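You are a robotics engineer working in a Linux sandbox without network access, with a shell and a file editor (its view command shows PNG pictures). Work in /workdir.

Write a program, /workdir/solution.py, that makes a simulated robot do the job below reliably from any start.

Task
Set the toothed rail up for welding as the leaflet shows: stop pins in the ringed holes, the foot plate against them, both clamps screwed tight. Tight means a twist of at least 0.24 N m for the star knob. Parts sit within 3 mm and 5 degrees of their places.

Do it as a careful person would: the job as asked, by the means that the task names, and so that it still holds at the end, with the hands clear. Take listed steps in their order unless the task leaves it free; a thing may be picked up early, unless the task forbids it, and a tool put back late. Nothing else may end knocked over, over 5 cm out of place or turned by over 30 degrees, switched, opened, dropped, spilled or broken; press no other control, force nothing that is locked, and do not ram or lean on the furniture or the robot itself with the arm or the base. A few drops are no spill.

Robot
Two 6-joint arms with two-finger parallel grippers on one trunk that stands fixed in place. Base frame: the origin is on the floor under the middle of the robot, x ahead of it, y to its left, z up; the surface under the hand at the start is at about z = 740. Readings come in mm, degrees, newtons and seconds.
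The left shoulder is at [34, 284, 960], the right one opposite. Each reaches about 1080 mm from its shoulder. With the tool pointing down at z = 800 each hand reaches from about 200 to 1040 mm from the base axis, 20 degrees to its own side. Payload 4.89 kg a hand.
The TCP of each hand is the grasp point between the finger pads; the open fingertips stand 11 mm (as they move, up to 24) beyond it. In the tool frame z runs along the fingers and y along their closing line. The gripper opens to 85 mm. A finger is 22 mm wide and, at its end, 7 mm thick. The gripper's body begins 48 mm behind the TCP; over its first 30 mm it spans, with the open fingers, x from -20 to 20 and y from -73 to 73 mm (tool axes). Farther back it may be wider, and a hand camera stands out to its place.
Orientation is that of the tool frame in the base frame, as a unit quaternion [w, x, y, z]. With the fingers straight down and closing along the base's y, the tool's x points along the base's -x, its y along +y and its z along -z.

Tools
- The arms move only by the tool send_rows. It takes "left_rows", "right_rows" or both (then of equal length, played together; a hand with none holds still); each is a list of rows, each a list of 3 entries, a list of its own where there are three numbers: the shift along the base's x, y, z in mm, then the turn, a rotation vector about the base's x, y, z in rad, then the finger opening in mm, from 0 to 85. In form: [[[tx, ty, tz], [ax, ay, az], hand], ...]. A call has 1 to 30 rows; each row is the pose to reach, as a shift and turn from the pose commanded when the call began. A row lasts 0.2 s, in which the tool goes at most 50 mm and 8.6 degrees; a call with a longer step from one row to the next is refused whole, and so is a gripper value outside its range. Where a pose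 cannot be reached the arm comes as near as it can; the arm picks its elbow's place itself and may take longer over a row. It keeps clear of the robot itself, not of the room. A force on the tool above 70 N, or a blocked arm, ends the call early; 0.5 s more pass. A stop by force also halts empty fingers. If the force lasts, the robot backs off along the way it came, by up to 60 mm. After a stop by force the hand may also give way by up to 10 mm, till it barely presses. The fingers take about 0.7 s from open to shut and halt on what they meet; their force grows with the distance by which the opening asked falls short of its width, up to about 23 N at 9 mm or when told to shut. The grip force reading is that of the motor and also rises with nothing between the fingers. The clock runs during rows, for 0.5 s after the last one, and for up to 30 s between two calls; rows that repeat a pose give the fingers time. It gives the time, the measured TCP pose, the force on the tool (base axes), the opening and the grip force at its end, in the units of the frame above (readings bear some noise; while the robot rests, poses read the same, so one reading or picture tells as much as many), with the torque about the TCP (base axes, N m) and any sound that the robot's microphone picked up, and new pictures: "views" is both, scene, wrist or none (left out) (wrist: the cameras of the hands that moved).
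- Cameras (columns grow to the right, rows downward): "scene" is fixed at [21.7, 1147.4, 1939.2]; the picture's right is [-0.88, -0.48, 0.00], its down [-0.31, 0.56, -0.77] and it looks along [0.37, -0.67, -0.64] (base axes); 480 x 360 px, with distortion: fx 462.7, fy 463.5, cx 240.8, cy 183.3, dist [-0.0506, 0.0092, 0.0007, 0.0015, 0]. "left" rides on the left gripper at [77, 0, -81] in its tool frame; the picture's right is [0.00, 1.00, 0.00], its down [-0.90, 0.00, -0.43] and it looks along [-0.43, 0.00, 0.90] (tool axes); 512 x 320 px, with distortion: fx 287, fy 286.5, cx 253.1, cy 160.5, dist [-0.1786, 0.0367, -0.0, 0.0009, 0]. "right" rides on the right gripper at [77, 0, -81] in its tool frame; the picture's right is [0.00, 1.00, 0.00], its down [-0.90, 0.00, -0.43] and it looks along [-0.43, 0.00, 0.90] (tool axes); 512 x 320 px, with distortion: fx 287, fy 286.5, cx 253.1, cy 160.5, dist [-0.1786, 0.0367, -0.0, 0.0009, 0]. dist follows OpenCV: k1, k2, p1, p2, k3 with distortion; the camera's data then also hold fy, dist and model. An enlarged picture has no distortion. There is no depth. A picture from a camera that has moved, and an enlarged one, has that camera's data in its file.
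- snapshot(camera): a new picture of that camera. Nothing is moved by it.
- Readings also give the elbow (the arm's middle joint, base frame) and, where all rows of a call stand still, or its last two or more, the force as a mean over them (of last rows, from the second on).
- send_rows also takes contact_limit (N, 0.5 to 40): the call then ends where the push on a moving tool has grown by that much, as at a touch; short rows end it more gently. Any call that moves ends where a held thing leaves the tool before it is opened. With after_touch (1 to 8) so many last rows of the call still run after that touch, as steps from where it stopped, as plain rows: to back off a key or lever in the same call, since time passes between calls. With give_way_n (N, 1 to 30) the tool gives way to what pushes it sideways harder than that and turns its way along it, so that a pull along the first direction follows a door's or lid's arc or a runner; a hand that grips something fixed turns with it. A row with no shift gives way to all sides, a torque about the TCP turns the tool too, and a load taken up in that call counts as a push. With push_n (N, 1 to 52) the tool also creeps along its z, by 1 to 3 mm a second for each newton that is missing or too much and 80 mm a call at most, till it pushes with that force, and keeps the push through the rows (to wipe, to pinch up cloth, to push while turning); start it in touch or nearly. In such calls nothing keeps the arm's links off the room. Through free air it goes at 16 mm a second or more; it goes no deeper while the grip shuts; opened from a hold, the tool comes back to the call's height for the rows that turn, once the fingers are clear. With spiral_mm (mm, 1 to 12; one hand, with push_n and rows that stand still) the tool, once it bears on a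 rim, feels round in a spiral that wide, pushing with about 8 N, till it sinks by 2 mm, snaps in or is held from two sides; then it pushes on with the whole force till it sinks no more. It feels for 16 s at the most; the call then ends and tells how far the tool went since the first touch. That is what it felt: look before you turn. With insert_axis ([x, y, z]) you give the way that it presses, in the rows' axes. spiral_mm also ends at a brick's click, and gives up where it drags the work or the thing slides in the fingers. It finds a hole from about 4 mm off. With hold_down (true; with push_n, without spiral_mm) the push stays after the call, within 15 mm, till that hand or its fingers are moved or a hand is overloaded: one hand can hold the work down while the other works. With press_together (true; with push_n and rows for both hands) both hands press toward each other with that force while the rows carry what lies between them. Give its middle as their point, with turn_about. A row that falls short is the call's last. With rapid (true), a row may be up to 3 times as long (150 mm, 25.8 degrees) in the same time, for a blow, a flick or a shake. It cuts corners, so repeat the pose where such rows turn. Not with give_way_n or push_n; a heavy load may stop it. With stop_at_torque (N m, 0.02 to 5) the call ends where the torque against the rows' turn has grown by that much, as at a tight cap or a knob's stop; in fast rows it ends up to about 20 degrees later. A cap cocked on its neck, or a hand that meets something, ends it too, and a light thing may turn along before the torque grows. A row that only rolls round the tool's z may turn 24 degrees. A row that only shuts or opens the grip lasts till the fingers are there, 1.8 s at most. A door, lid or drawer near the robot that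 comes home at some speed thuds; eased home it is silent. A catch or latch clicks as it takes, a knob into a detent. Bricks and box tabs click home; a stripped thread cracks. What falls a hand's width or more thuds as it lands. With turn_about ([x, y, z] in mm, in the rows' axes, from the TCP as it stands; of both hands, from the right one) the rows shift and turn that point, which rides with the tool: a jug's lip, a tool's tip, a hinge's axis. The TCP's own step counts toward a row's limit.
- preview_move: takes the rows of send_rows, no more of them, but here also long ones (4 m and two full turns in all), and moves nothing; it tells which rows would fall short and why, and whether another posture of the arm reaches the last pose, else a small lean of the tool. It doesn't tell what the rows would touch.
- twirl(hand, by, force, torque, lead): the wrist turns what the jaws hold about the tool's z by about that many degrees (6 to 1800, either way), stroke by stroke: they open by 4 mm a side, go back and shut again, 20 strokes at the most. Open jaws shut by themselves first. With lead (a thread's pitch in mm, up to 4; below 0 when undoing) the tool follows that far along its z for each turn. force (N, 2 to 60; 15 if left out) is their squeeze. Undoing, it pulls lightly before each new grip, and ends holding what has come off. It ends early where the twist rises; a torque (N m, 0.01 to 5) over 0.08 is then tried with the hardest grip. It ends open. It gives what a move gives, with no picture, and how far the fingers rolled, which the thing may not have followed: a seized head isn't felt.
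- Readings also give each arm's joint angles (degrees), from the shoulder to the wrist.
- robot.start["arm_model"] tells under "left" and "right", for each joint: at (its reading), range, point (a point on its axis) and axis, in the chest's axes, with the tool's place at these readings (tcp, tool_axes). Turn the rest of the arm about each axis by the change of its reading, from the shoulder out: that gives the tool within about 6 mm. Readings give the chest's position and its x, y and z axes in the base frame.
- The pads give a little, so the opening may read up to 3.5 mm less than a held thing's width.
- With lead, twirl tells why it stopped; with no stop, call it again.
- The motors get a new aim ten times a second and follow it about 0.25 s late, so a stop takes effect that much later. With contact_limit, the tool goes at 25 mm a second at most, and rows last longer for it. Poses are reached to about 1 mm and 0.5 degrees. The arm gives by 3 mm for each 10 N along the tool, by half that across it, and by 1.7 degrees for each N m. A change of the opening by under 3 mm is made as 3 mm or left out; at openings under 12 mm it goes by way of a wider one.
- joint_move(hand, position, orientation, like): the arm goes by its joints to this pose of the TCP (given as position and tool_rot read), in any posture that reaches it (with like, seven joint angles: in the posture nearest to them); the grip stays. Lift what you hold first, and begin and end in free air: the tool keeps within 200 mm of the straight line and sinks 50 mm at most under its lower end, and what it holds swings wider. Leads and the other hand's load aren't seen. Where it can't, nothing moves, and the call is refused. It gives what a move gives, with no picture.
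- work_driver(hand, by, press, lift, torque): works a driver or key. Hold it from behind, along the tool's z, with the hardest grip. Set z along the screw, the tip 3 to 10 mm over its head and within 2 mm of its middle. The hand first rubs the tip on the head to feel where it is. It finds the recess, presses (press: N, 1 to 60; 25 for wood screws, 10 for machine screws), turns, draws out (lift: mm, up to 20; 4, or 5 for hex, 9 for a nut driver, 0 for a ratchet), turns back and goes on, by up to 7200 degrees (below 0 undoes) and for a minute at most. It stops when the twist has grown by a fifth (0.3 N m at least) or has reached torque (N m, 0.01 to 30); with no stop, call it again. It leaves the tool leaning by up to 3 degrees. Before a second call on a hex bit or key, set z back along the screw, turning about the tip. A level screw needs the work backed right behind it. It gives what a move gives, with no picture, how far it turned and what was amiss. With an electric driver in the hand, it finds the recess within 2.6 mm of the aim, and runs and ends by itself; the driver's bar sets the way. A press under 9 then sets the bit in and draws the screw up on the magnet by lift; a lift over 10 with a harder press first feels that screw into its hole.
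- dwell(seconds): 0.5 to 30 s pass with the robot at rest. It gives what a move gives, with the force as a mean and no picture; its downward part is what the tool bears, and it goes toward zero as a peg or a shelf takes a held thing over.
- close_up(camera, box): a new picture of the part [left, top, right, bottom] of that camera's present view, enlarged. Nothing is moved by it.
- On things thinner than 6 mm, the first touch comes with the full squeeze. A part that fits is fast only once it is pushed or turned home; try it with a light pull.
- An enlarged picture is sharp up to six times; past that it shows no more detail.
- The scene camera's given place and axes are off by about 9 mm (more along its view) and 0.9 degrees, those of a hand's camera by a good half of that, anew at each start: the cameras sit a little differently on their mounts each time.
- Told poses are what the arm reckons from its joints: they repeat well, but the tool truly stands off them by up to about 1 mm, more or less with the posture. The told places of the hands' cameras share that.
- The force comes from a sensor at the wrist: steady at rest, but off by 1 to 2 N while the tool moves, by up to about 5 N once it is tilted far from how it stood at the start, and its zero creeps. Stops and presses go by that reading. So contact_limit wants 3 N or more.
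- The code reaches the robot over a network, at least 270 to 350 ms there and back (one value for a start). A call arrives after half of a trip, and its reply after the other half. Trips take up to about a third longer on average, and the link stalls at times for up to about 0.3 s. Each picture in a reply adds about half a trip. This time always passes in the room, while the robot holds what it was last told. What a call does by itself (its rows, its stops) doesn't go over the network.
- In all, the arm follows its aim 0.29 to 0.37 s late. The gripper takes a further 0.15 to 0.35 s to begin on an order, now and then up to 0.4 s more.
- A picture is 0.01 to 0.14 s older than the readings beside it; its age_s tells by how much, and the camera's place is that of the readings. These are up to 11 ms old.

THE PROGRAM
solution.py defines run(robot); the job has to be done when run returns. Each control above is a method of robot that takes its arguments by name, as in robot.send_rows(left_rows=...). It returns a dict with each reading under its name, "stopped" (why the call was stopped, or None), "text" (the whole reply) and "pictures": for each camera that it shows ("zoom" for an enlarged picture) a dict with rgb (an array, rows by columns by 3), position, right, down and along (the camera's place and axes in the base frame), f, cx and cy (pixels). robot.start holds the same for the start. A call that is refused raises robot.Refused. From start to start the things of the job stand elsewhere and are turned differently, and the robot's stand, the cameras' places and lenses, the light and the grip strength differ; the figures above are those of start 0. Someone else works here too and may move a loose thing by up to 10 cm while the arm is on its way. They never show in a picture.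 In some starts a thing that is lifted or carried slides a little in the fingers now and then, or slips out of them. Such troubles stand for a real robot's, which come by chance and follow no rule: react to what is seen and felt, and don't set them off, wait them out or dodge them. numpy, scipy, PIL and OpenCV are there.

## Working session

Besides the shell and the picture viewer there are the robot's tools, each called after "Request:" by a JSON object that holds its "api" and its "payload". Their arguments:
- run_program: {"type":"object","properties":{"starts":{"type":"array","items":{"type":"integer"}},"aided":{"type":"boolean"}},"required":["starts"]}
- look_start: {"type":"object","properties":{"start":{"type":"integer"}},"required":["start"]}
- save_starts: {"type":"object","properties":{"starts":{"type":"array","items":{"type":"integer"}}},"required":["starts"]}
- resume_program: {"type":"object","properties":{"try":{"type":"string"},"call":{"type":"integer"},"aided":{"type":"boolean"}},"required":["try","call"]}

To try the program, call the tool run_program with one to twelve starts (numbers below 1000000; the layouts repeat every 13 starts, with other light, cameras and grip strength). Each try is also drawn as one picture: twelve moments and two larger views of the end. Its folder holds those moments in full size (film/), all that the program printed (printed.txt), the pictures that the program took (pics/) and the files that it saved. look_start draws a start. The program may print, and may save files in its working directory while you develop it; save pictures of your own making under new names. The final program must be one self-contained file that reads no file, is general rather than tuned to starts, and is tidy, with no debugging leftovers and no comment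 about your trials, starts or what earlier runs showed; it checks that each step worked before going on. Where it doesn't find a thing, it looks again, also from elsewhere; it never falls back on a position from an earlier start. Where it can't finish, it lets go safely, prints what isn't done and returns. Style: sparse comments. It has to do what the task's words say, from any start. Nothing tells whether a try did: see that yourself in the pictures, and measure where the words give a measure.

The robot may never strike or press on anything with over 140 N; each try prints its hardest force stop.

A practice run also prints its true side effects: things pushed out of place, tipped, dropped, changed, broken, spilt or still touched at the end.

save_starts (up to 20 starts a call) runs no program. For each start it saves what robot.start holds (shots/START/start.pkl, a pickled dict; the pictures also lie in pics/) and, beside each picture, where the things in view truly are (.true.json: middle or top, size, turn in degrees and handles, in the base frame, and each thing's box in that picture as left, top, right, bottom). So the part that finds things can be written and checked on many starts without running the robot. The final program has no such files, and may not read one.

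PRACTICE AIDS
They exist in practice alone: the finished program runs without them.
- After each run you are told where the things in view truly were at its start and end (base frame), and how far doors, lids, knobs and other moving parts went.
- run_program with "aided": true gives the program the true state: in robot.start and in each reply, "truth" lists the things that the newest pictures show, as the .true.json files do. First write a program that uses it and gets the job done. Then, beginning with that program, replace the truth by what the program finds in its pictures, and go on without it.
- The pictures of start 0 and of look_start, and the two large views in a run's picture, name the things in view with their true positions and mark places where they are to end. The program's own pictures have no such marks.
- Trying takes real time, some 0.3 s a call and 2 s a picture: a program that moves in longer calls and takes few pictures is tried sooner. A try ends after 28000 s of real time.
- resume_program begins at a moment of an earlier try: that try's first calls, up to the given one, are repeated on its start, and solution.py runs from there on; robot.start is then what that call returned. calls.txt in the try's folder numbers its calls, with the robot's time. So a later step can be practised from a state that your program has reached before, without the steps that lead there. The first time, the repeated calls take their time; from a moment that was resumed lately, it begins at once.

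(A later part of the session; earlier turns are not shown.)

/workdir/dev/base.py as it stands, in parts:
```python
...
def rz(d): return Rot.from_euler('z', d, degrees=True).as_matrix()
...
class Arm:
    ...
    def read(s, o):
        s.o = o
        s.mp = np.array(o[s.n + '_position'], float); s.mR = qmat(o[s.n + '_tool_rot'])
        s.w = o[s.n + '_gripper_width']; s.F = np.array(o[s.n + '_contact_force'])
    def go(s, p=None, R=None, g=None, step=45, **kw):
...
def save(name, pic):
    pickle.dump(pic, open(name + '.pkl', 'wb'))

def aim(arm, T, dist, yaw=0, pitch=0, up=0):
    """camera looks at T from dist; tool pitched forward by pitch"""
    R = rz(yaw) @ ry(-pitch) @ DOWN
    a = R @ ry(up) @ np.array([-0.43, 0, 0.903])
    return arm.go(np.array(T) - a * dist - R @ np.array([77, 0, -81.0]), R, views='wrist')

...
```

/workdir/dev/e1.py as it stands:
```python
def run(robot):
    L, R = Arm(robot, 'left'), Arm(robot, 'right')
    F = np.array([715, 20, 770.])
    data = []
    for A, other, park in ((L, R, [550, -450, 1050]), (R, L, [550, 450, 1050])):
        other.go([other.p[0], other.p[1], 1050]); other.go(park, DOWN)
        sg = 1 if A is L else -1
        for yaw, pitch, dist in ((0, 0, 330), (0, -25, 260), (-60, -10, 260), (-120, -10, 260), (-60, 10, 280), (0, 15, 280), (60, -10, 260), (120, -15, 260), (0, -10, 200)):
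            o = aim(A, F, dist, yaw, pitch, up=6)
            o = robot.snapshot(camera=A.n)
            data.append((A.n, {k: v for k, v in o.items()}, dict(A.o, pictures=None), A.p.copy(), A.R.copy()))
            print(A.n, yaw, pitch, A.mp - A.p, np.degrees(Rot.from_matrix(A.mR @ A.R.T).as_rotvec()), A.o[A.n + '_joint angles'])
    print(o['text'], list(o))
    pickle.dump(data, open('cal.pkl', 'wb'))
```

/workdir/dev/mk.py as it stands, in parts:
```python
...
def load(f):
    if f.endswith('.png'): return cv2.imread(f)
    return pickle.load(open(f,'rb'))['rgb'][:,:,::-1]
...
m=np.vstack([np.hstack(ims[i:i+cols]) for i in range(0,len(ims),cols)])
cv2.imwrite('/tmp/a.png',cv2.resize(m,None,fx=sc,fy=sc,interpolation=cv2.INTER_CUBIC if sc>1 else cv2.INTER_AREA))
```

```bash
cd /workdir && cat > dev/geo.py <<'E'
import cv2
import numpy as np
from scipy.ndimage import gaussian_filter1d
from scipy.spatial.transform import Rotation

X, Y, Z = np.eye(3)
inv = np.linalg.inv
norm = np.linalg.norm


def turn(axis, degrees):
    return Rotation.from_rotvec(np.radians(degrees) * np.asarray(axis, float)).as_matrix()


def pose(p=(0, 0, 0), R=None):
    T = np.eye(4)
    T[:3, 3] = p
    if R is not None:
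        T[:3, :3] = R
    return T


def twist(v):
    """Pose from a shift in mm and a rotation vector in degrees."""
    return pose(v[:3], Rotation.from_rotvec(np.radians(v[3:])).as_matrix())


def untwist(T):
    return np.r_[T[:3, 3], np.degrees(Rotation.from_matrix(T[:3, :3]).as_rotvec())]


def put(T, P):
    return np.asarray(P, float) @ T[:3, :3].T + T[:3, 3]


def unit(v):
    return v / np.maximum(norm(v, axis=-1, keepdims=True), 1e-9)


def heading(v):
    return float(np.degrees(np.arctan2(v[1], v[0])))


def wrap(angle, period=360.0):
    return (angle + period / 2) % period - period / 2


def circle(radius, centre=(0, 0), n=36):
    a = np.arange(n) * 2 * np.pi / n
    return np.c_[np.cos(a), np.sin(a)] * radius + centre


def rect(x0, x1, y0, y1):
    return np.array([[x0, y0], [x1, y0], [x1, y1], [x0, y1]], float)


DOWN = np.diag([-1.0, 1.0, -1.0])
MOUNT = pose((77, 0, -81.5), turn(Z, 90) @ turn(X, -25.5))


class Shot:
    """One picture; `fix` is the camera's true place relative to its told one."""

    def __init__(self, pic, fix=None):
        self.rgb = np.asarray(pic['rgb'])[:, :, :3].astype(np.float32)
        axes = np.stack([pic['right'], pic['down'], pic['along']], 1).astype(float)
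        self.told = pose(pic['position'], Rotation.from_matrix(axes).as_matrix())
        self.tool = self.told @ inv(MOUNT)
        self.f = np.array([pic['f'], pic.get('fy', pic['f'])], float)
        self.c = np.array([pic['cx'], pic['cy']], float)
        self.dist = np.asarray(pic.get('dist', np.zeros(5)), float)
        self.size = np.array(self.rgb.shape[1::-1])
        self.tone = 10 * np.sqrt(self.rgb + 8)
        self.correct(np.eye(4) if fix is None else fix)

    def correct(self, fix):
        self.T = self.told @ fix
        self.eye = self.T[:3, 3]

    def pixel(self, Q):
        """Pixels of points given in the camera's frame."""
        z = np.maximum(Q[..., 2], 1e-3)
        x, y = np.clip(Q[..., 0] / z, -2.5, 2.5), np.clip(Q[..., 1] / z, -2.5, 2.5)
        k1, k2, p1, p2, k3 = self.dist
        r2 = x * x + y * y
        k = 1 + r2 * (k1 + r2 * (k2 + r2 * k3))
        u = x * k + 2 * p1 * x * y + p2 * (r2 + 2 * x * x)
        v = y * k + 2 * p2 * x * y + p1 * (r2 + 2 * y * y)
        return np.stack([u, v], -1) * self.f + self.c

    def project(self, P):
        return self.pixel(put(inv(self.T), P))

    def ray(self, uv):
        K = np.array([[self.f[0], 0, self.c[0]], [0, self.f[1], self.c[1]], [0, 0, 1]])
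        xy = cv2.undistortPointsIter(np.asarray(uv, float).reshape(-1, 1, 2), K, self.dist, None, None,
                                     (cv2.TERM_CRITERIA_COUNT, 20, 0))[:, 0]
        return np.c_[xy, np.ones(len(xy))] @ self.T[:3, :3].T

    def at_height(self, uv, z):
        d = self.ray(uv)
        return self.eye + d * ((z - self.eye[2]) / np.minimum(d[:, 2], -1e-3))[:, None]

    def inside(self, uv, margin=0):
        return np.all((uv >= margin) & (uv <= self.size - 1 - margin), axis=-1)

    def sample(self, uv, image=None):
        image = self.rgb if image is None else image
        flat = np.asarray(uv, np.float32).reshape(-1, 2)
        grid = np.resize(flat, (len(flat) // 1024 + 1, 1024, 2))
        out = cv2.remap(image, grid, None, cv2.INTER_LINEAR, borderMode=cv2.BORDER_REPLICATE)
        return out.reshape((-1,) + image.shape[2:])[:len(flat)].reshape(uv.shape[:-1] + image.shape[2:])


def along(loop, step, closed=True):
    """Evenly spaced points of a polygon, with the tangents there."""
    a = loop if closed else loop[:-1]
    d = (np.roll(loop, -1, 0) - loop)[:len(a)]
    length = norm(d, axis=1)
    ends = np.cumsum(length)
    n = max(int(ends[-1] / step), 2)
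    s = (np.arange(n) + 0.5) * ends[-1] / n
    i = np.searchsorted(ends, s)
    t = d[i] / length[i, None]
    return a[i] + t * (s - ends[i] + length[i])[:, None], t


class Solid:
    """An outline with holes, extruded from z0 to z1 in its own frame."""
    CELL = 0.25

    def __init__(self, loops, z0, z1, frame=None, step=2.0, ends=(0, 1)):
        self.loops, self.z, self.step = [np.asarray(l, float) for l in loops], (z0, z1), step
        self.frame = np.eye(4) if frame is None else frame
        self.low = self.loops[0].min(0) - 1
        size = ((self.loops[0].max(0) + 1 - self.low) / self.CELL).astype(int)
        mask = np.zeros(size[::-1], np.uint8)
        for k, loop in enumerate(self.loops):
            cv2.fillPoly(mask, [np.round((loop - self.low) / self.CELL * 8).astype(np.int32)], int(k == 0), shift=3)
        self.mask = cv2.erode(mask, np.ones((3, 3), np.uint8)).astype(bool)
        rims = [along(loop, step) for loop in self.loops]
        p, t = np.vstack([r[0] for r in rims]), np.vstack([r[1] for r in rims])
        self.rim = [(np.c_[p, np.full(len(p), self.z[e])], np.c_[t, np.zeros(len(p))]) for e in ends]

    def hides(self, P, eye):
        back = inv(self.frame)
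        P, eye = put(back, P), put(back, eye)
        d = eye - P
        low = np.r_[self.low + 1, self.z[0] + 0.2]
        high = np.r_[self.loops[0].max(0), self.z[1] - 0.2]
        safe = np.where(np.abs(d) < 1e-9, 1e-9, d)
        a, b = (low - P) / safe, (high - P) / safe
        t0, t1 = np.maximum(np.minimum(a, b).max(1), 0), np.minimum(np.maximum(a, b).min(1), 1)
        hit = np.flatnonzero(t1 > t0)
        t = t0[hit, None] + (t1 - t0)[hit, None] * np.linspace(0.01, 0.99, 14)
        ij = np.round((P[hit, None, :2] + t[..., None] * d[hit, None, :2] - self.low) / self.CELL).astype(int)
        ij = np.clip(ij, 0, np.array(self.mask.shape[::-1]) - 1)
        out = np.zeros(len(P), bool)
        out[hit] = self.mask[ij[..., 1], ij[..., 0]].any(1)
        return out

    def edges(self, eye):
        """Rims, sharp corners and the outline of round sides, as points and tangents."""
        eye = put(inv(self.frame), eye)
        found = list(self.rim)
        n = max(int((self.z[1] - self.z[0]) / self.step), 1)
        zs = self.z[0] + (np.arange(n) + 0.5) * (self.z[1] - self.z[0]) / n
        for loop in self.loops:
            after = unit(np.roll(loop, -1, 0) - loop)
            before, sight = np.roll(after, 1, 0), eye[:2] - loop
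            sides = [t[:, 0] * sight[:, 1] - t[:, 1] * sight[:, 0] for t in (before, after)]
            corners = loop[((after * before).sum(1) < 0.85) | (sides[0] * sides[1] < 0)]
            P = np.c_[np.repeat(corners, n, 0), np.tile(zs, len(corners))]
            found.append((P, np.tile(Z, (len(P), 1))))
        return put(self.frame, np.vstack([f[0] for f in found])), np.vstack([f[1] for f in found]) @ self.frame[:3, :3].T


class Part:
    """Solids, plus marks: closed lines (loop, z) that only show."""

    def __init__(self, name, solids, marks=(), step=2.0):
        self.name, self.solids = name, solids
        self.marks = [(np.c_[p, np.full(len(p), z)], np.c_[t, np.zeros(len(p))])
                      for loop, z in marks for p, t in [along(loop, step)]]
        self.hull = np.vstack([put(s.frame, np.c_[s.loops[0], np.full(len(s.loops[0]), z)])
                               for s in solids for z in s.z])

    def hides(self, T, P, eye):
        back = inv(T)
        P, eye = put(back, P), put(back, eye)
        return np.any([s.hides(P, eye) for s in self.solids], axis=0)

    def visible(self, T, shot, others=(), margin=3):
        """The edges that a shot shows, in the part's frame."""
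        found = [s.edges(put(inv(T), shot.eye)) for s in self.solids] + self.marks
        P, t = np.vstack([f[0] for f in found]), np.vstack([f[1] for f in found])
        W = put(T, P)
        keep = shot.inside(shot.project(W), margin)
        keep &= np.abs((unit(W - shot.eye) * (t @ T[:3, :3].T)).sum(1)) < 0.97
        for part, place in [(self, T), *others]:
            if keep.any():
                keep[keep] = ~part.hides(place, W[keep], shot.eye)
        return P[keep], t[keep]


def normals(shot, W, t):
    uv = shot.project(W)
    d = unit(shot.project(W + 0.1 * t) - uv)
    return uv, np.stack([-d[:, 1], d[:, 0]], 1)


def profiles(shot, uv, n, reach):
    """Edge strength across each edge point, every half pixel."""
    s = np.arange(-reach - 2, reach + 2.01, 0.5)
    line = uv[:, None] + s[:, None] * n[:, None]
    t = np.stack([n[:, 1], -n[:, 0]], 1)[:, None]
    tone = sum(shot.sample(line + k * t, shot.tone) for k in (-1.2, 0, 1.2)) / 3
    return s, 2 * norm(gaussian_filter1d(tone, 1.3, axis=1, order=1, mode='nearest'), axis=2)


def match(shot, uv, n, reach):
    """Offset of the likeliest edge along each normal, and its weight."""
    s, g = profiles(shot, uv, n, reach)
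    mid = g[:, 1:-1]
    peak = (mid >= g[:, :-2]) & (mid > g[:, 2:]) & (np.abs(s[1:-1]) <= reach)
    merit = peak * np.sqrt(mid) * np.exp(-0.5 * (s[1:-1] / (0.6 * reach)) ** 2)
    k, rows = merit.argmax(1) + 1, np.arange(len(uv))
    a, b, c = g[rows, k - 1], g[rows, k], g[rows, k + 1]
    offset = s[k] + 0.25 * (a - c) / np.minimum(a - 2 * b + c, -1e-6)
    return offset, np.clip((b - 2.0) / 6.0, 0, 1) * (merit.max(1) > 0)


def solve(residual, weight, sigma, scale, start=None, rounds=4):
    """Robust Gauss-Newton; sigma is each parameter's prior spread about zero."""
    x = np.zeros(len(sigma)) if start is None else start.copy()
    free = np.flatnonzero(sigma)
    r = residual(x)
    J = np.stack([(residual(x + 1e-3 * np.eye(len(x))[k]) - r) / 1e-3 for k in free], 1)
    prior = 1 / np.asarray(sigma, float)[free] ** 2
    step = np.zeros(len(free))
    for _ in range(rounds):
        w = weight / (1 + ((r + J @ step) / scale) ** 2) ** 2 / scale ** 2
        step = -np.linalg.solve(J.T @ (J * w[:, None]) + np.diag(prior), J.T @ (w * r) + prior * x[free])
    x[free] += step
    return x
E
cat > dev/viz.py <<'E'
from geo import *
import pickle
np.set_printoptions(precision=2,suppress=True,linewidth=200)
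def overlay(shot, items, others=(), sc=2, crop=None):
    im=cv2.resize(np.clip(255*(shot.rgb[:,:,::-1]/255)**0.75,0,255).astype(np.uint8),None,fx=sc,fy=sc,interpolation=cv2.INTER_CUBIC)
    allu=[]
    for k,(part,T) in enumerate(items):
        P,t=part.visible(T,shot,list(others)+[it for j,it in enumerate(items) if j!=k])
        U=(shot.project(put(T,P))+.5)*sc-.5; allu.append(U)
        for u in U: cv2.circle(im,tuple(np.round(u*16).astype(int)),12,[(0,255,0),(255,255,0),(255,0,255),(0,128,255)][k%4],-1,cv2.LINE_AA,4)
    if crop and len(allu[0]):
        c=(allu[0].min(0)+allu[0].max(0))/2
        im=cv2.getRectSubPix(im,crop,tuple(map(float,np.round(c))))
    return im
def tile(ims,cols,f='/tmp/a.png',sc=1):
    H=max(i.shape[0] for i in ims);W=max(i.shape[1] for i in ims)
    ims=[cv2.copyMakeBorder(i,0,H-i.shape[0],0,W-i.shape[1],0) for i in ims]
    while len(ims)%cols: ims.append(np.zeros_like(ims[0]))
    m=np.vstack([np.hstack(ims[i:i+cols]) for i in range(0,len(ims),cols)])
    cv2.imwrite(f,m if sc==1 else cv2.resize(m,None,fx=sc,fy=sc,interpolation=cv2.INTER_AREA))
def rectify(shot,T,x0,x1,y0,y1,ppm,grid=10):
    xs=np.arange(x0,x1,1/ppm); ys=np.arange(y1,y0,-1/ppm)
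    G=np.stack(np.meshgrid(xs,ys),-1); P=np.concatenate([G,np.zeros(G.shape[:2]+(1,))],-1)
    im=np.clip(255*(np.clip(shot.sample(shot.project(put(T,P)))[:,:,::-1],0,255)/255)**.7,0,255).astype(np.uint8).copy()
    if grid:
        for x in np.arange(np.ceil(x0/grid)*grid,x1,grid):
            cv2.putText(im,'%d'%x,(int((x-x0)*ppm)-8,10),0,.35,(255,255,255))
            for y in np.arange(np.ceil(y0/grid)*grid,y1,grid):
                cv2.drawMarker(im,(int(round((x-x0)*ppm)),int(round((y1-y)*ppm))),(255,255,0),0,5)
        for y in np.arange(np.ceil(y0/grid)*grid,y1,grid): cv2.putText(im,'%d'%y,(0,int((y1-y)*ppm)+4),0,.35,(255,255,255))
    return im
E
cat > dev/c1.py <<'E'
from viz import *
from scipy.optimize import least_squares
d=pickle.load(open('../runs/004_start8/cal.pkl','rb'))
RINGS=np.array([[-75,25,0],[25,25,0],[-125,-25,0.]])
def rings(s):
    r,g,b=np.moveaxis(s.rgb,2,0); m=((r-b)>0.55*r)&(g>0.55*r)&(r>90)
    cs,h=cv2.findContours(m.astype(np.uint8),cv2.RETR_CCOMP,cv2.CHAIN_APPROX_NONE)
    out=[]
    for c,hh in zip(cs,h[0]):
        if hh[3]>=0 and len(c)>20 and cv2.contourArea(c)>0.4*cv2.contourArea(cs[hh[3]]):
            out.append(s.at_height(c[:,0].astype(float),770).mean(0))
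    return out
res={}
for arm in ('left','right'):
    S=[Shot(o['pictures'][n]) for n,o,*_ in d if n==arm]
    print(rings(S[0]))
    c=np.array(rings(S[0])); c=c[np.argsort(-c[:,1])]
    yaw=heading(c[2]-c[1]); F=pose(c[1],turn(Z,yaw))@pose(-RINGS[0])
    fix=np.eye(4); ri,ro=12.5,15.5; hx,hy=150,100; zr=0.0
    def model(ri,ro,hx,hy,zr):
        P=[];t=[]
        for c in RINGS:
            for r in (ri,ro):
                p=circle(1,n=40); P.append(np.c_[p*r+c[:2],np.full(40,zr)]); t.append(np.c_[-p[:,1],p[:,0],0*p[:,0]])
        p,tt=along(rect(-1,1,-1,1),.04); P.append(np.c_[p*[hx,hy],0*p[:,0]]); t.append(np.c_[tt,0*p[:,0]])
        return np.vstack(P),np.vstack(t)
    # coarse with centres
    obs=[(s,s.project(c)) for s in S for c in rings(s)]
    def f(x):
        out=[]
        for s,uv in obs:
            q=s.pixel(put(inv(s.told@twist(x[:6])),put(F@twist(np.r_[x[6:9],0,0,x[9]]),RINGS)))-uv
            out.append(q[np.argmin(norm(q,axis=1))])
        return np.concatenate(out)
    x=least_squares(f,np.zeros(10),loss='soft_l1').x; print(x,np.std(f(x)))
    x=np.r_[x,0,0,ri,ro,hx,hy,zr]
    for reach in (2,2,1.5,1.5):
        M=[]
        for s in S:
            s.correct(twist(x[:6])); T=F@twist(np.r_[x[6:9],x[10:12],x[9]]); P,t=model(*x[12:])
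            uv,n=normals(s,put(T,P),t@T[:3,:3].T); off,w=match(s,uv,n,reach); w*=s.inside(uv,4)
            w[240:]*=np.where((P[240:,0]>x[14]-.01)&(put(inv(T),s.eye)[0]>150)|(P[240:,0]<-x[14]+.01)&(put(inv(T),s.eye)[0]<-150)|(P[240:,1]<-x[15]+.01)&(put(inv(T),s.eye)[1]<-100)|(P[240:,1]>x[15]-.01)&(put(inv(T),s.eye)[1]>100),0,1)
            M.append((s,uv+n*off[:,None],n,w))
        def g(x):
            T=F@twist(np.r_[x[6:9],x[10:12],x[9]]); P,t=model(*x[12:])
            return np.concatenate([((s.pixel(put(inv(s.told@twist(x[:6]))@T,P))-uv)*n).sum(1)*np.sqrt(w) for s,uv,n,w in M])
        x=least_squares(g,x,loss='cauchy',f_scale=.3).x
    T=F@twist(np.r_[x[6:9],x[10:12],x[9]])
    print(arm,x,np.median(np.abs(g(x)[g(x)!=0])),untwist(T))
    res[arm]=(twist(x[:6]),T)
    for s,uv,n,w in M:
        P,t=model(*x[12:])
        h=lambda y:((s.pixel(put(inv(s.told@twist(x[:6]))@T@twist(np.r_[y[:3],0,0,y[3]]),P))-uv)*n).sum(1)*np.sqrt(w)
        y=least_squares(h,np.zeros(4),loss='cauchy',f_scale=.3).x; print('   ',y,np.median(np.abs(h(y)[w>0])))
pickle.dump(res,open('/tmp/cal8.pkl','wb'))
E
cd dev; python3 c1.py
```

```text
[array([724.57,  96.07, 770.  ]), array([723.69,  -7.61, 770.  ]), array([673.15, 148.06, 770.  ])]
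[-0.58  0.93  3.67  0.96  0.39 -0.47  1.42 -6.69  6.31  0.48] 0.13853833922344233
left [ -0.51   0.93   3.51   0.95   0.42  -0.73   1.43  -6.69   6.3    0.72  -0.07  -0.11  12.21  15.61 149.94  99.97   0.43] 0.09318058073400268 [692.23  19.91 776.3   -0.14  -0.03 -89.77]
    [ 0.11 -0.08 -0.13  0.01] 0.06777670381707876
    [-0.01 -0.04  0.1  -0.01] 0.06702186429488716
    [-0.04  0.14  0.29 -0.01] 0.06724305091459407
    [ 0.1  -0.11  0.02  0.01] 0.055461531030488634
    [-0.07  0.03  0.18 -0.04] 0.06844435569401933
    [-0.08  0.07 -0.18  0.01] 0.0688059765490218
    [-0.04  0.14 -0.08 -0.01] 0.0526029942707966
    [-0.01  0.04 -0.02 -0.02] 0.05384687372057366
    [-0.08 -0.08 -0.07 -0.01] 0.06342730932199216
[array([723.42,  -5.47, 770.  ]), array([723.06,  95.95, 770.  ]), array([672.  , 146.23, 770.  ])]
[-2.77 -2.97 -4.   -0.11  0.25  0.27  2.21 -5.18  6.94 -0.06] 0.15149906537016017
right [ -2.23  -3.09  -4.16  -0.12   0.1    0.43   2.27  -5.14   6.79  -0.25   0.02  -0.05  12.27  15.56 149.87  99.88   0.25] 0.09675583952699729 [693.19  18.58 776.79  -0.02  -0.06 -90.04]
    [ 0.15 -0.03 -0.02  0.01] 0.05981208916759424
    [-0.06  0.09  0.13 -0.02] 0.06368099027503069
    [-0.07  0.08  0.02 -0.01] 0.06142169756779895
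    [-0.1  -0.12  0.06  0.02] 0.0701664980048182
    [ 0.03  0.    0.42 -0.01] 0.06129177047620368
    [ 0.02  0.04 -0.11  0.  ] 0.06501620428173496
    [ 0.11  0.08 -0.17  0.  ] 0.056212381527236566
    [-0.04 -0.06 -0.18 -0.02] 0.06116665637698182
    [-0.11 -0.12  0.04 -0.01] 0.07216170046951585
```

```bash
cd /workdir/dev; cat > c2.py <<'E'
from viz import *
cal=pickle.load(open('/tmp/cal8.pkl','rb'))
def S(n,arm): return Shot(pickle.load(open(f'../runs/003_start8/{n}.pkl','rb')),cal[arm][0])
a=rectify(S('foot1','left'),pose([631,294,760],turn(Z,-90)),-110,110,-32,32,7)
V=turn(X,90)
b=rectify(S('hold1','left'),pose([818,345,746],turn(Z,-82))@pose([0,-2.5,0],V),-110,110,10,70,7)
c=rectify(S('hold1','left'),pose([755,334,746],turn(Z,-82))@pose([0,-2.5,0],V),-110,110,10,78,7)
tile([a,b,c],1)
E
python3 c2.py
```

```text
(no output)
```

View /tmp/a.png

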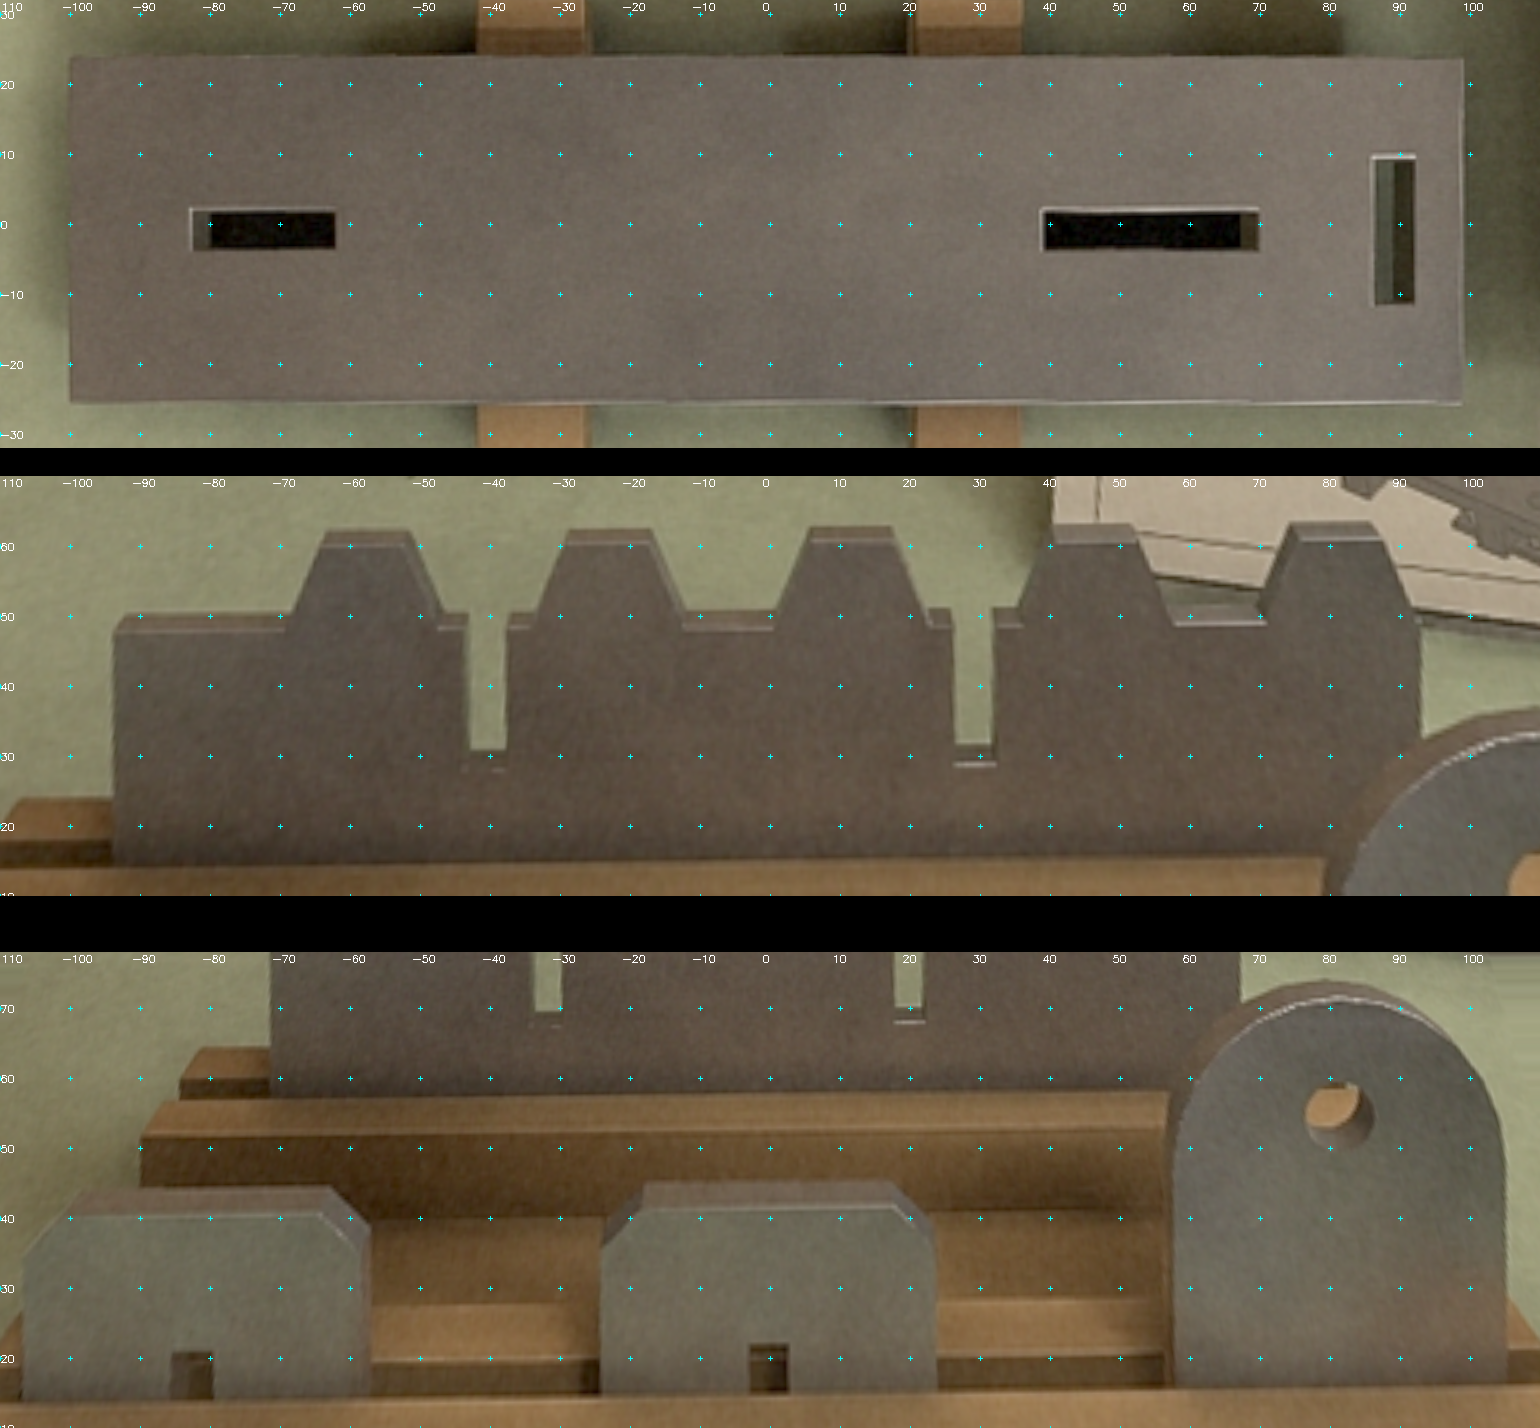

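```bash
cd /workdir/dev; cat > c2.py <<'E'
from viz import *
cal=pickle.load(open('/tmp/cal8.pkl','rb'))
def S(n,arm): return Shot(pickle.load(open(f'../runs/003_start8/{n}.pkl','rb')),cal[arm][0])
V=turn(X,90)
s=S('cl1','right'); T=pose([637.5,-283,740.5],turn(Z,-69))
print(put(inv(T),s.eye))
a=rectify(s,T@pose([0,0,20],turn(Z,90)),-35,35,-16,16,9,5)
b=rectify(s,T@pose(R=turn(Z,90))@pose([0,-11,0],V),-35,35,-4,26,9,5)
s=S('kn1','right')
c=rectify(s,pose([662.5,-428,765.5],turn(Z,-90)),-22,22,-22,22,9,5)
d=rectify(s,pose([662.5,-428,740.5],turn(Z,-90))@pose(R=V),-22,22,-10,34,9,5)
s=S('pn1','right')
e=rectify(s,pose([837.5,-165,740.5],turn(Z,-90))@pose(R=V),-22,22,-6,44,9,5)
D=pickle.load(open('../runs/004_start8/cal.pkl','rb'))
F=cal['left'][1]
f=[rectify(Shot(D[i][1]['pictures']['left'],cal['left'][0]),F@pose([u,-55,0],V),-12,12,-6,44,8,5) for i,u in ((5,-100),(5,50))]
f+=[rectify(Shot(D[i][1]['pictures']['left'],cal['left'][0]),F@pose([u,-55,0],turn(Z,-90)@V),-12,12,-6,44,8,5) for i,u in ((4,50),)]
tile([np.vstack([a,b]),c,d,e,np.hstack(f)],3)
E
python3 c2.py
```

```text
[152.7    1.72 156.03]
```

View /tmp/a.png

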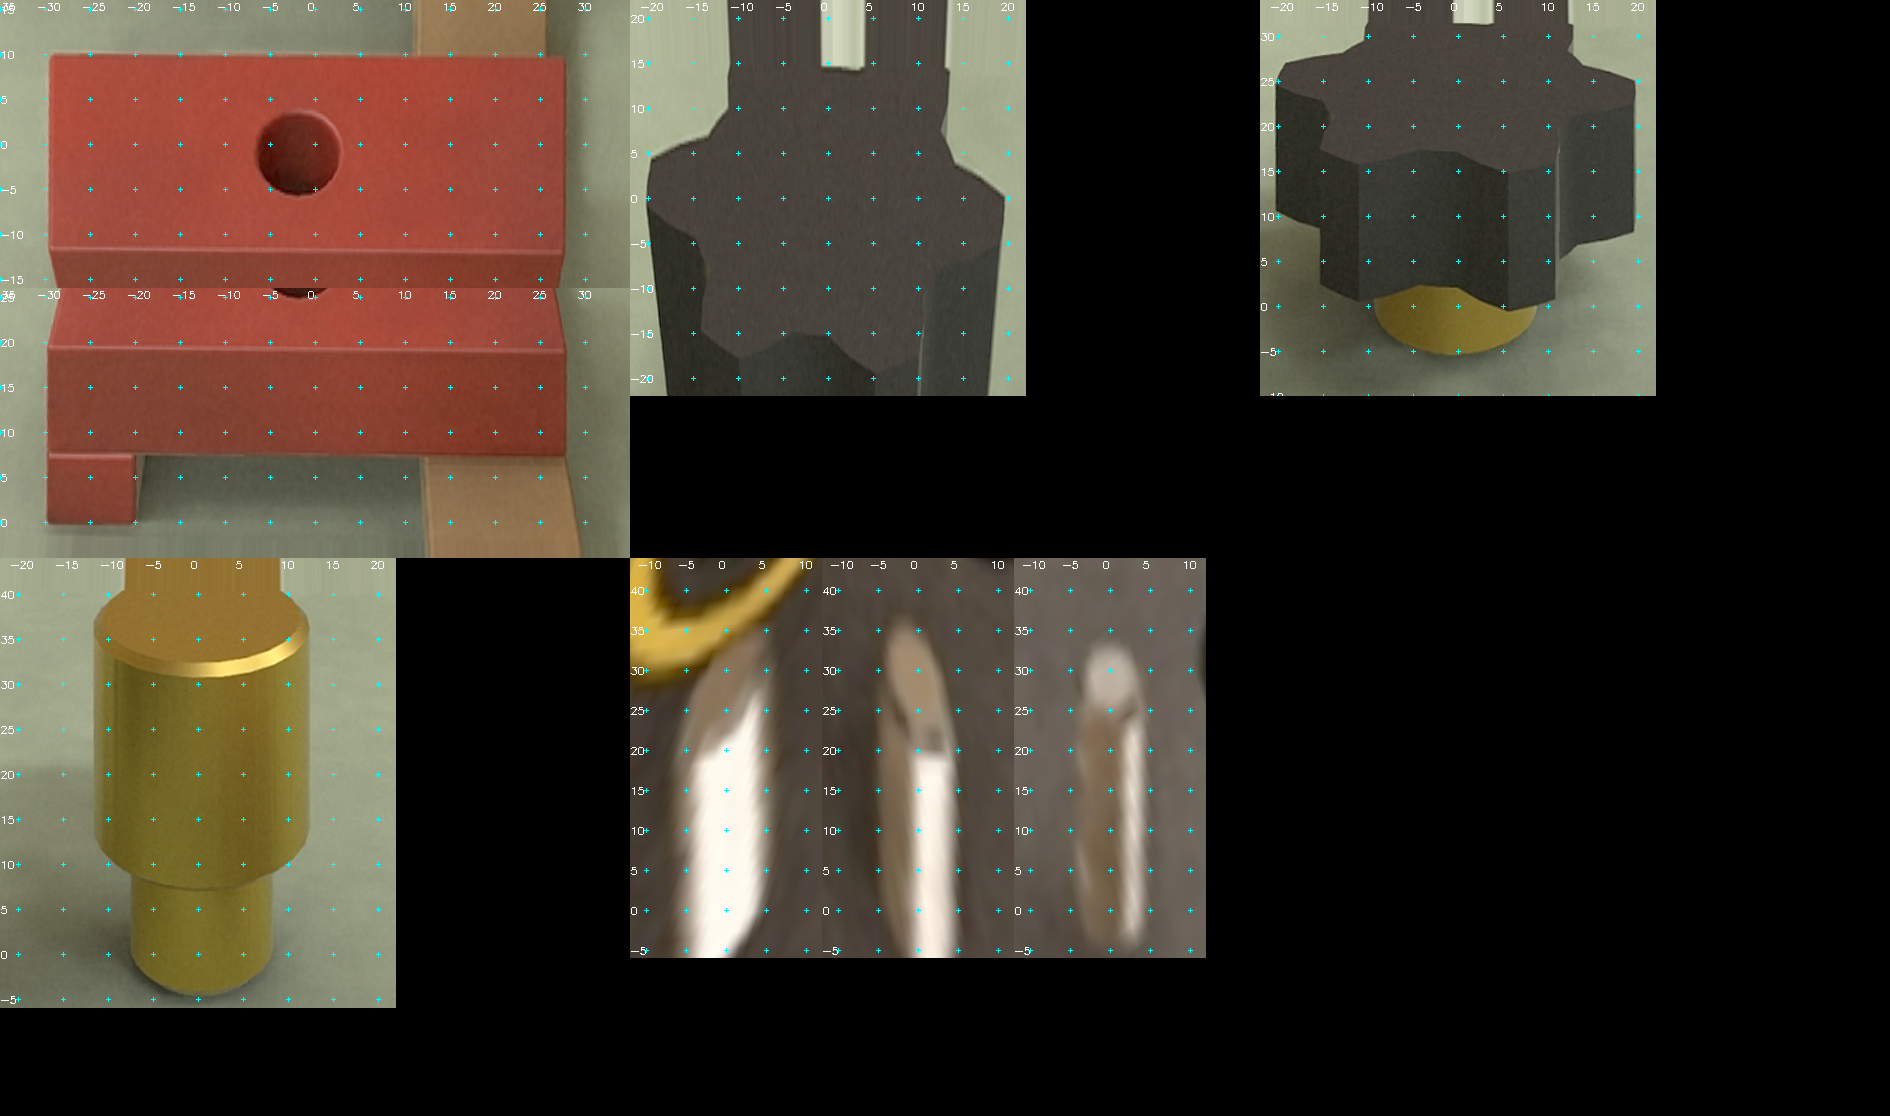

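```bash
cd /workdir; cat > dev/e1.py <<'E'
def run(robot):
    L, R = Arm(robot, 'left'), Arm(robot, 'right')
    L.go([550, 450, 1050]); R.go([600, -150, 1000])
    o = aim(L, [600, -150, 1040], 400, -90, 64)
    print(o['text'])
    for yaw, g in ((0, 30), (90, 30), (90, 85), (90, 56), (90, 6)):
        o = R.go(R=rz(yaw) @ DOWN, g=g); o = R.go(views='wrist'); save(f'own{yaw}_{g}', o['pictures']['right'])
        print(R.w, o['right_gripper_force'])
        o = robot.close_up(camera='left', box=[106, 60, 406, 250]); save(f'side{yaw}_{g}', o['pictures']['zoom'])
    R.go([520, -150, 790], DOWN)
    for g in (6, 24, 48, 66, 85):
        R.go([520, -150, 772], g=g); R.go()
        o = R.go([520, -150, 745], contact_limit=4, step=2, views='wrist'); print(g, R.w, R.mp, R.F, o['pictures']['right']['position'] + [77, 0, -81.5])
        if g == 6: print(o['text']); print(list(o))
        o = R.go(views='wrist'); print(R.mp, R.F, o['pictures']['right']['position'] + [77, 0, -81.5])
        R.go([520, -150, 775])
    print(robot.preview_move(right_rows=[[[500, 0, 0], [0, 0, 0], 30]]))
E
cat dev/base.py dev/e1.py > solution.py
```

```text
(no output)
```

Request:
{"api": "run_program", "payload": {"starts": [8]}}

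```text
start 8: the program ran to its end; ended at 70 s after 45 calls; force stops 0; side effects: none; picture: runs/005_start8/film.png
truly, at the start (base frame, mm): stop pin middle [837.0, -164.0, 759.0], turned 116.0 degrees; stop pin middle [905.0, -302.0, 759.0], turned -72.0 degrees; stop pin middle [960.0, -374.0, 759.0], turned 72.0 degrees; slotted foot plate middle [631.0, 294.0, 756.0], turned -90.0 degrees; toothed plate middle [818.0, 345.0, 776.0], turned -82.0 degrees; notched rib middle [743.0, 415.0, 767.0], turned -82.0 degrees; notched rib middle [755.0, 334.0, 767.0], turned -82.0 degrees; round-topped end plate middle [767.0, 253.0, 781.0], turned -82.0 degrees; strap clamp middle [615.0, -226.0, 750.0], turned -69.0 degrees; strap clamp middle [637.0, -282.0, 750.0], turned -69.0 degrees; star knob middle [819.0, -99.0, 752.0], turned 25.0 degrees; star knob middle [662.0, -427.0, 752.0], turned 174.0 degrees; batten middle [646.0, -247.0, 744.0], turned -69.0 degrees; pin block middle [788.0, -270.0, 751.0], turned -90.0 degrees; plate rest middle [631.0, 297.0, 746.0], turned -90.0 degrees; plate holder middle [787.0, 338.0, 751.0], turned -82.0 degrees
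truly, at the end (base frame, mm): stop pin middle [837.0, -164.0, 759.0], turned 116.0 degrees; stop pin middle [905.0, -302.0, 759.0], turned -72.0 degrees; stop pin middle [960.0, -374.0, 759.0], turned 72.0 degrees; slotted foot plate middle [631.0, 294.0, 756.0], turned -90.0 degrees; toothed plate middle [818.0, 345.0, 776.0], turned -82.0 degrees; notched rib middle [743.0, 415.0, 767.0], turned -82.0 degrees; notched rib middle [755.0, 334.0, 767.0], turned -82.0 degrees; round-topped end plate middle [767.0, 253.0, 781.0], turned -82.0 degrees; strap clamp middle [615.0, -226.0, 750.0], turned -69.0 degrees; strap clamp middle [637.0, -282.0, 750.0], turned -69.0 degrees; star knob middle [819.0, -99.0, 752.0], turned 25.0 degrees; star knob middle [662.0, -427.0, 752.0], turned 174.0 degrees; batten middle [646.0, -247.0, 744.0], turned -69.0 degrees; pin block middle [788.0, -270.0, 751.0], turned -90.0 degrees; plate rest middle [631.0, 297.0, 746.0], turned -90.0 degrees; plate holder middle [787.0, 338.0, 751.0], turned -82.0 degrees
t_elbow: [252.0, -358.0, 1334.0]
right joints allow a turn about the tool's z of: [160.0, -190.0]
chest position: [0.0, 0.3, 960.0]
chest axes: [[1.0, 0.0, 0.0], [0.0, 1.0, 0.0], [0.0, 0.0, 1.0]]
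stopped in row 6 (right hand): the force on the tool changed by as much as was asked; the commanded pose now lies on the row's line, as far along as the tool got
['stopped', 'text', 'clock', 'left_position', 'left_tool_rot', 'left_contact_force', 'left_wrist_torque', 'left_gripper_width', 'left_gripper_force', 'left_joint angles', 'left_elbow', 'right_position', 'right_tool_rot', 'right_contact_force', 'right_wrist_torque', 'right_gripper_width', 'right_gripper_force', 'right_joint angles', 'right_elbow', "right joints allow a turn about the tool's z of", 'chest position', 'chest axes', 'stopped in row 6 (right hand)', 'pictures']
[ 520.3 -149.8  764.4] [ 0.3 -0.1  0.7] [ 520.5 -150.7  764.9]
stopped stopped in row 7 (right hand): the force on the tool changed by as much as was asked; the commanded pose now lies on the row's line, as far along as the tool got
24 24.0 [ 520.2 -149.6  764.1] [ 0.2 -0.4  0.7] [ 520.4 -150.7  764.6]
[ 520.2 -149.6  764.1] [ 0.1 -0.1  0.7] [ 520.4 -150.8  764.6]
stopped stopped in row 7 (right hand): the force on the tool changed by as much as was asked; the commanded pose now lies on the row's line, as far along as the tool got
48 47.9 [ 519.5 -151.   761.5] [ 0.2 -0.1  1.2] [ 520.2 -151.8  762.1]
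[ 519.5 -151.   761.5] [ 0.2 -0.2  0.8] [ 520.2 -151.8  762.1]
stopped stopped in row 10 (right hand): the force on the tool changed by as much as was asked; the commanded pose now lies on the row's line, as far along as the tool got
66 66.0 [ 520.1 -149.5  757.8] [ 0.1 -0.3  1.1] [ 520.5 -150.3  757.9]
[ 520.1 -149.5  757.8] [0.3 0.  0.9] [ 520.5 -150.4  757.9]
stopped stopped in row 13 (right hand): the force on the tool changed by as much as was asked; the commanded pose now lies on the row's line, as far along as the tool got
85 85.2 [ 520.1 -149.6  751.1] [0.7 0.1 1.4] [ 520.4 -150.5  751.8]
[ 520.1 -149.6  751.2] [ 0.8 -0.2  1. ] [ 520.4 -150.6  751.8]
{'stopped': None, 'text': 'right hand would fall short: row 1 (row 1: joint 3 at its end (1 is at the shoulder); short by 74.0 mm and 0.0 degrees; no clear posture reaches the last pose from here)', 'right hand would fall short': 'row 1 (row 1: joint 3 at its end (1 is at the shoulder); short by 74.0 mm and 0.0 degrees; no clear posture reaches the last pose from here)', 'pictures': {}}
```

```bash
cd /workdir/dev; grep -v "^left_\|^chest" ../runs/005*/printed.txt | cut -c1-400; cat > c2.py <<'E'
from viz import *
cal=pickle.load(open('/tmp/cal8.pkl','rb'))
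def S(n,arm): return Shot(pickle.load(open(f'../runs/005_start8/{n}.pkl','rb')),cal[arm][0])
ims=[]
for n in ('0_30','90_30','90_85','90_6'):
    T=S('own'+n,'right').tool
    ims.append(rectify(S('side'+n,'left'),pose(T[:3,3]+[-1,1.3,0],turn(X,90)),-115,115,-30,160,3,10))
tile(ims,2)
E
python3 c2.py
```

```text
clock: 7.2
right_position: [599.7, -150.2, 999.5]
right_tool_rot: [0.0, 0.0, 1.0, 0.0]
right_contact_force: [0.4, -0.2, 0.2]
right_wrist_torque: [0.03, 0.04, 0.01]
right_gripper_width: 85.2
right_gripper_force: 0.1
right_joint angles: [13.7, 16.0, 0.0, 92.9, 108.9, 90.0, 13.8]
right_elbow: [172.2, -384.9, 1369.1]
left joints allow a turn about the tool's z of: [60.0, -280.0]
29.9 0.1
29.9 0.1
85.2 0.1
56.4 0.1
4.8 0.1
stopped stopped in row 6 (right hand): the force on the tool changed by as much as was asked; the commanded pose now lies on the row's line, as far along as the tool got
6 4.8 [ 520.3 -149.8  764.4] [ 0.3 -0.1  1. ] [ 520.5 -150.7  764.9]
clock: 34.9
right_position: [520.3, -149.8, 764.4]
right_tool_rot: [-0.002, 0.001, 1.0, 0.002]
right_contact_force: [0.3, -0.1, 1.0]
right_wrist_torque: [0.01, 0.03, 0.01]
right_gripper_width: 4.8
right_gripper_force: 0.1
right_joint angles: [15.8, 28.3, 0.0, 118.4, 146.6, 89.8, 15.8]
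right_elbow: [252.0, -358.0, 1334.0]
right joints allow a turn about the tool's z of: [160.0, -190.0]
stopped in row 6 (right hand): the force on the tool changed by as much as was asked; the commanded pose now lies on the row's line, as far along as the tool got
['stopped', 'text', 'clock', 'left_position', 'left_tool_rot', 'left_contact_force', 'left_wrist_torque', 'left_gripper_width', 'left_gripper_force', 'left_joint angles', 'left_elbow', 'right_position', 'right_tool_rot', 'right_contact_force', 'right_wrist_torque', 'right_gripper_width', 'right_gripper_force', 'right_joint angles', 'right_elbow', "right joints allow a turn about the tool's z of", 
[ 520.3 -149.8  764.4] [ 0.3 -0.1  0.7] [ 520.5 -150.7  764.9]
stopped stopped in row 7 (right hand): the force on the tool changed by as much as was asked; the commanded pose now lies on the row's line, as far along as the tool got
24 24.0 [ 520.2 -149.6  764.1] [ 0.2 -0.4  0.7] [ 520.4 -150.7  764.6]
[ 520.2 -149.6  764.1] [ 0.1 -0.1  0.7] [ 520.4 -150.8  764.6]
stopped stopped in row 7 (right hand): the force on the tool changed by as much as was asked; the commanded pose now lies on the row's line, as far along as the tool got
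48 47.9 [ 519.5 -151.   761.5] [ 0.2 -0.1  1.2] [ 520.2 -151.8  762.1]
[ 519.5 -151.   761.5] [ 0.2 -0.2  0.8] [ 520.2 -151.8  762.1]
stopped stopped in row 10 (right hand): the force on the tool changed by as much as was asked; the commanded pose now lies on the row's line, as far along as the tool got
66 66.0 [ 520.1 -149.5  757.8] [ 0.1 -0.3  1.1] [ 520.5 -150.3  757.9]
[ 520.1 -149.5  757.8] [0.3 0.  0.9] [ 520.5 -150.4  757.9]
stopped stopped in row 13 (right hand): the force on the tool changed by as much as was asked; the commanded pose now lies on the row's line, as far along as the tool got
85 85.2 [ 520.1 -149.6  751.1] [0.7 0.1 1.4] [ 520.4 -150.5  751.8]
[ 520.1 -149.6  751.2] [ 0.8 -0.2  1. ] [ 520.4 -150.6  751.8]
{'stopped': None, 'text': 'right hand would fall short: row 1 (row 1: joint 3 at its end (1 is at the shoulder); short by 74.0 mm and 0.0 degrees; no clear posture reaches the last pose from here)', 'right hand would fall short': 'row 1 (row 1: joint 3 at its end (1 is at the shoulder); short by 74.0 mm and 0.0 degrees; no clear posture reaches the last pose from here)', 'pictures': {}}
```

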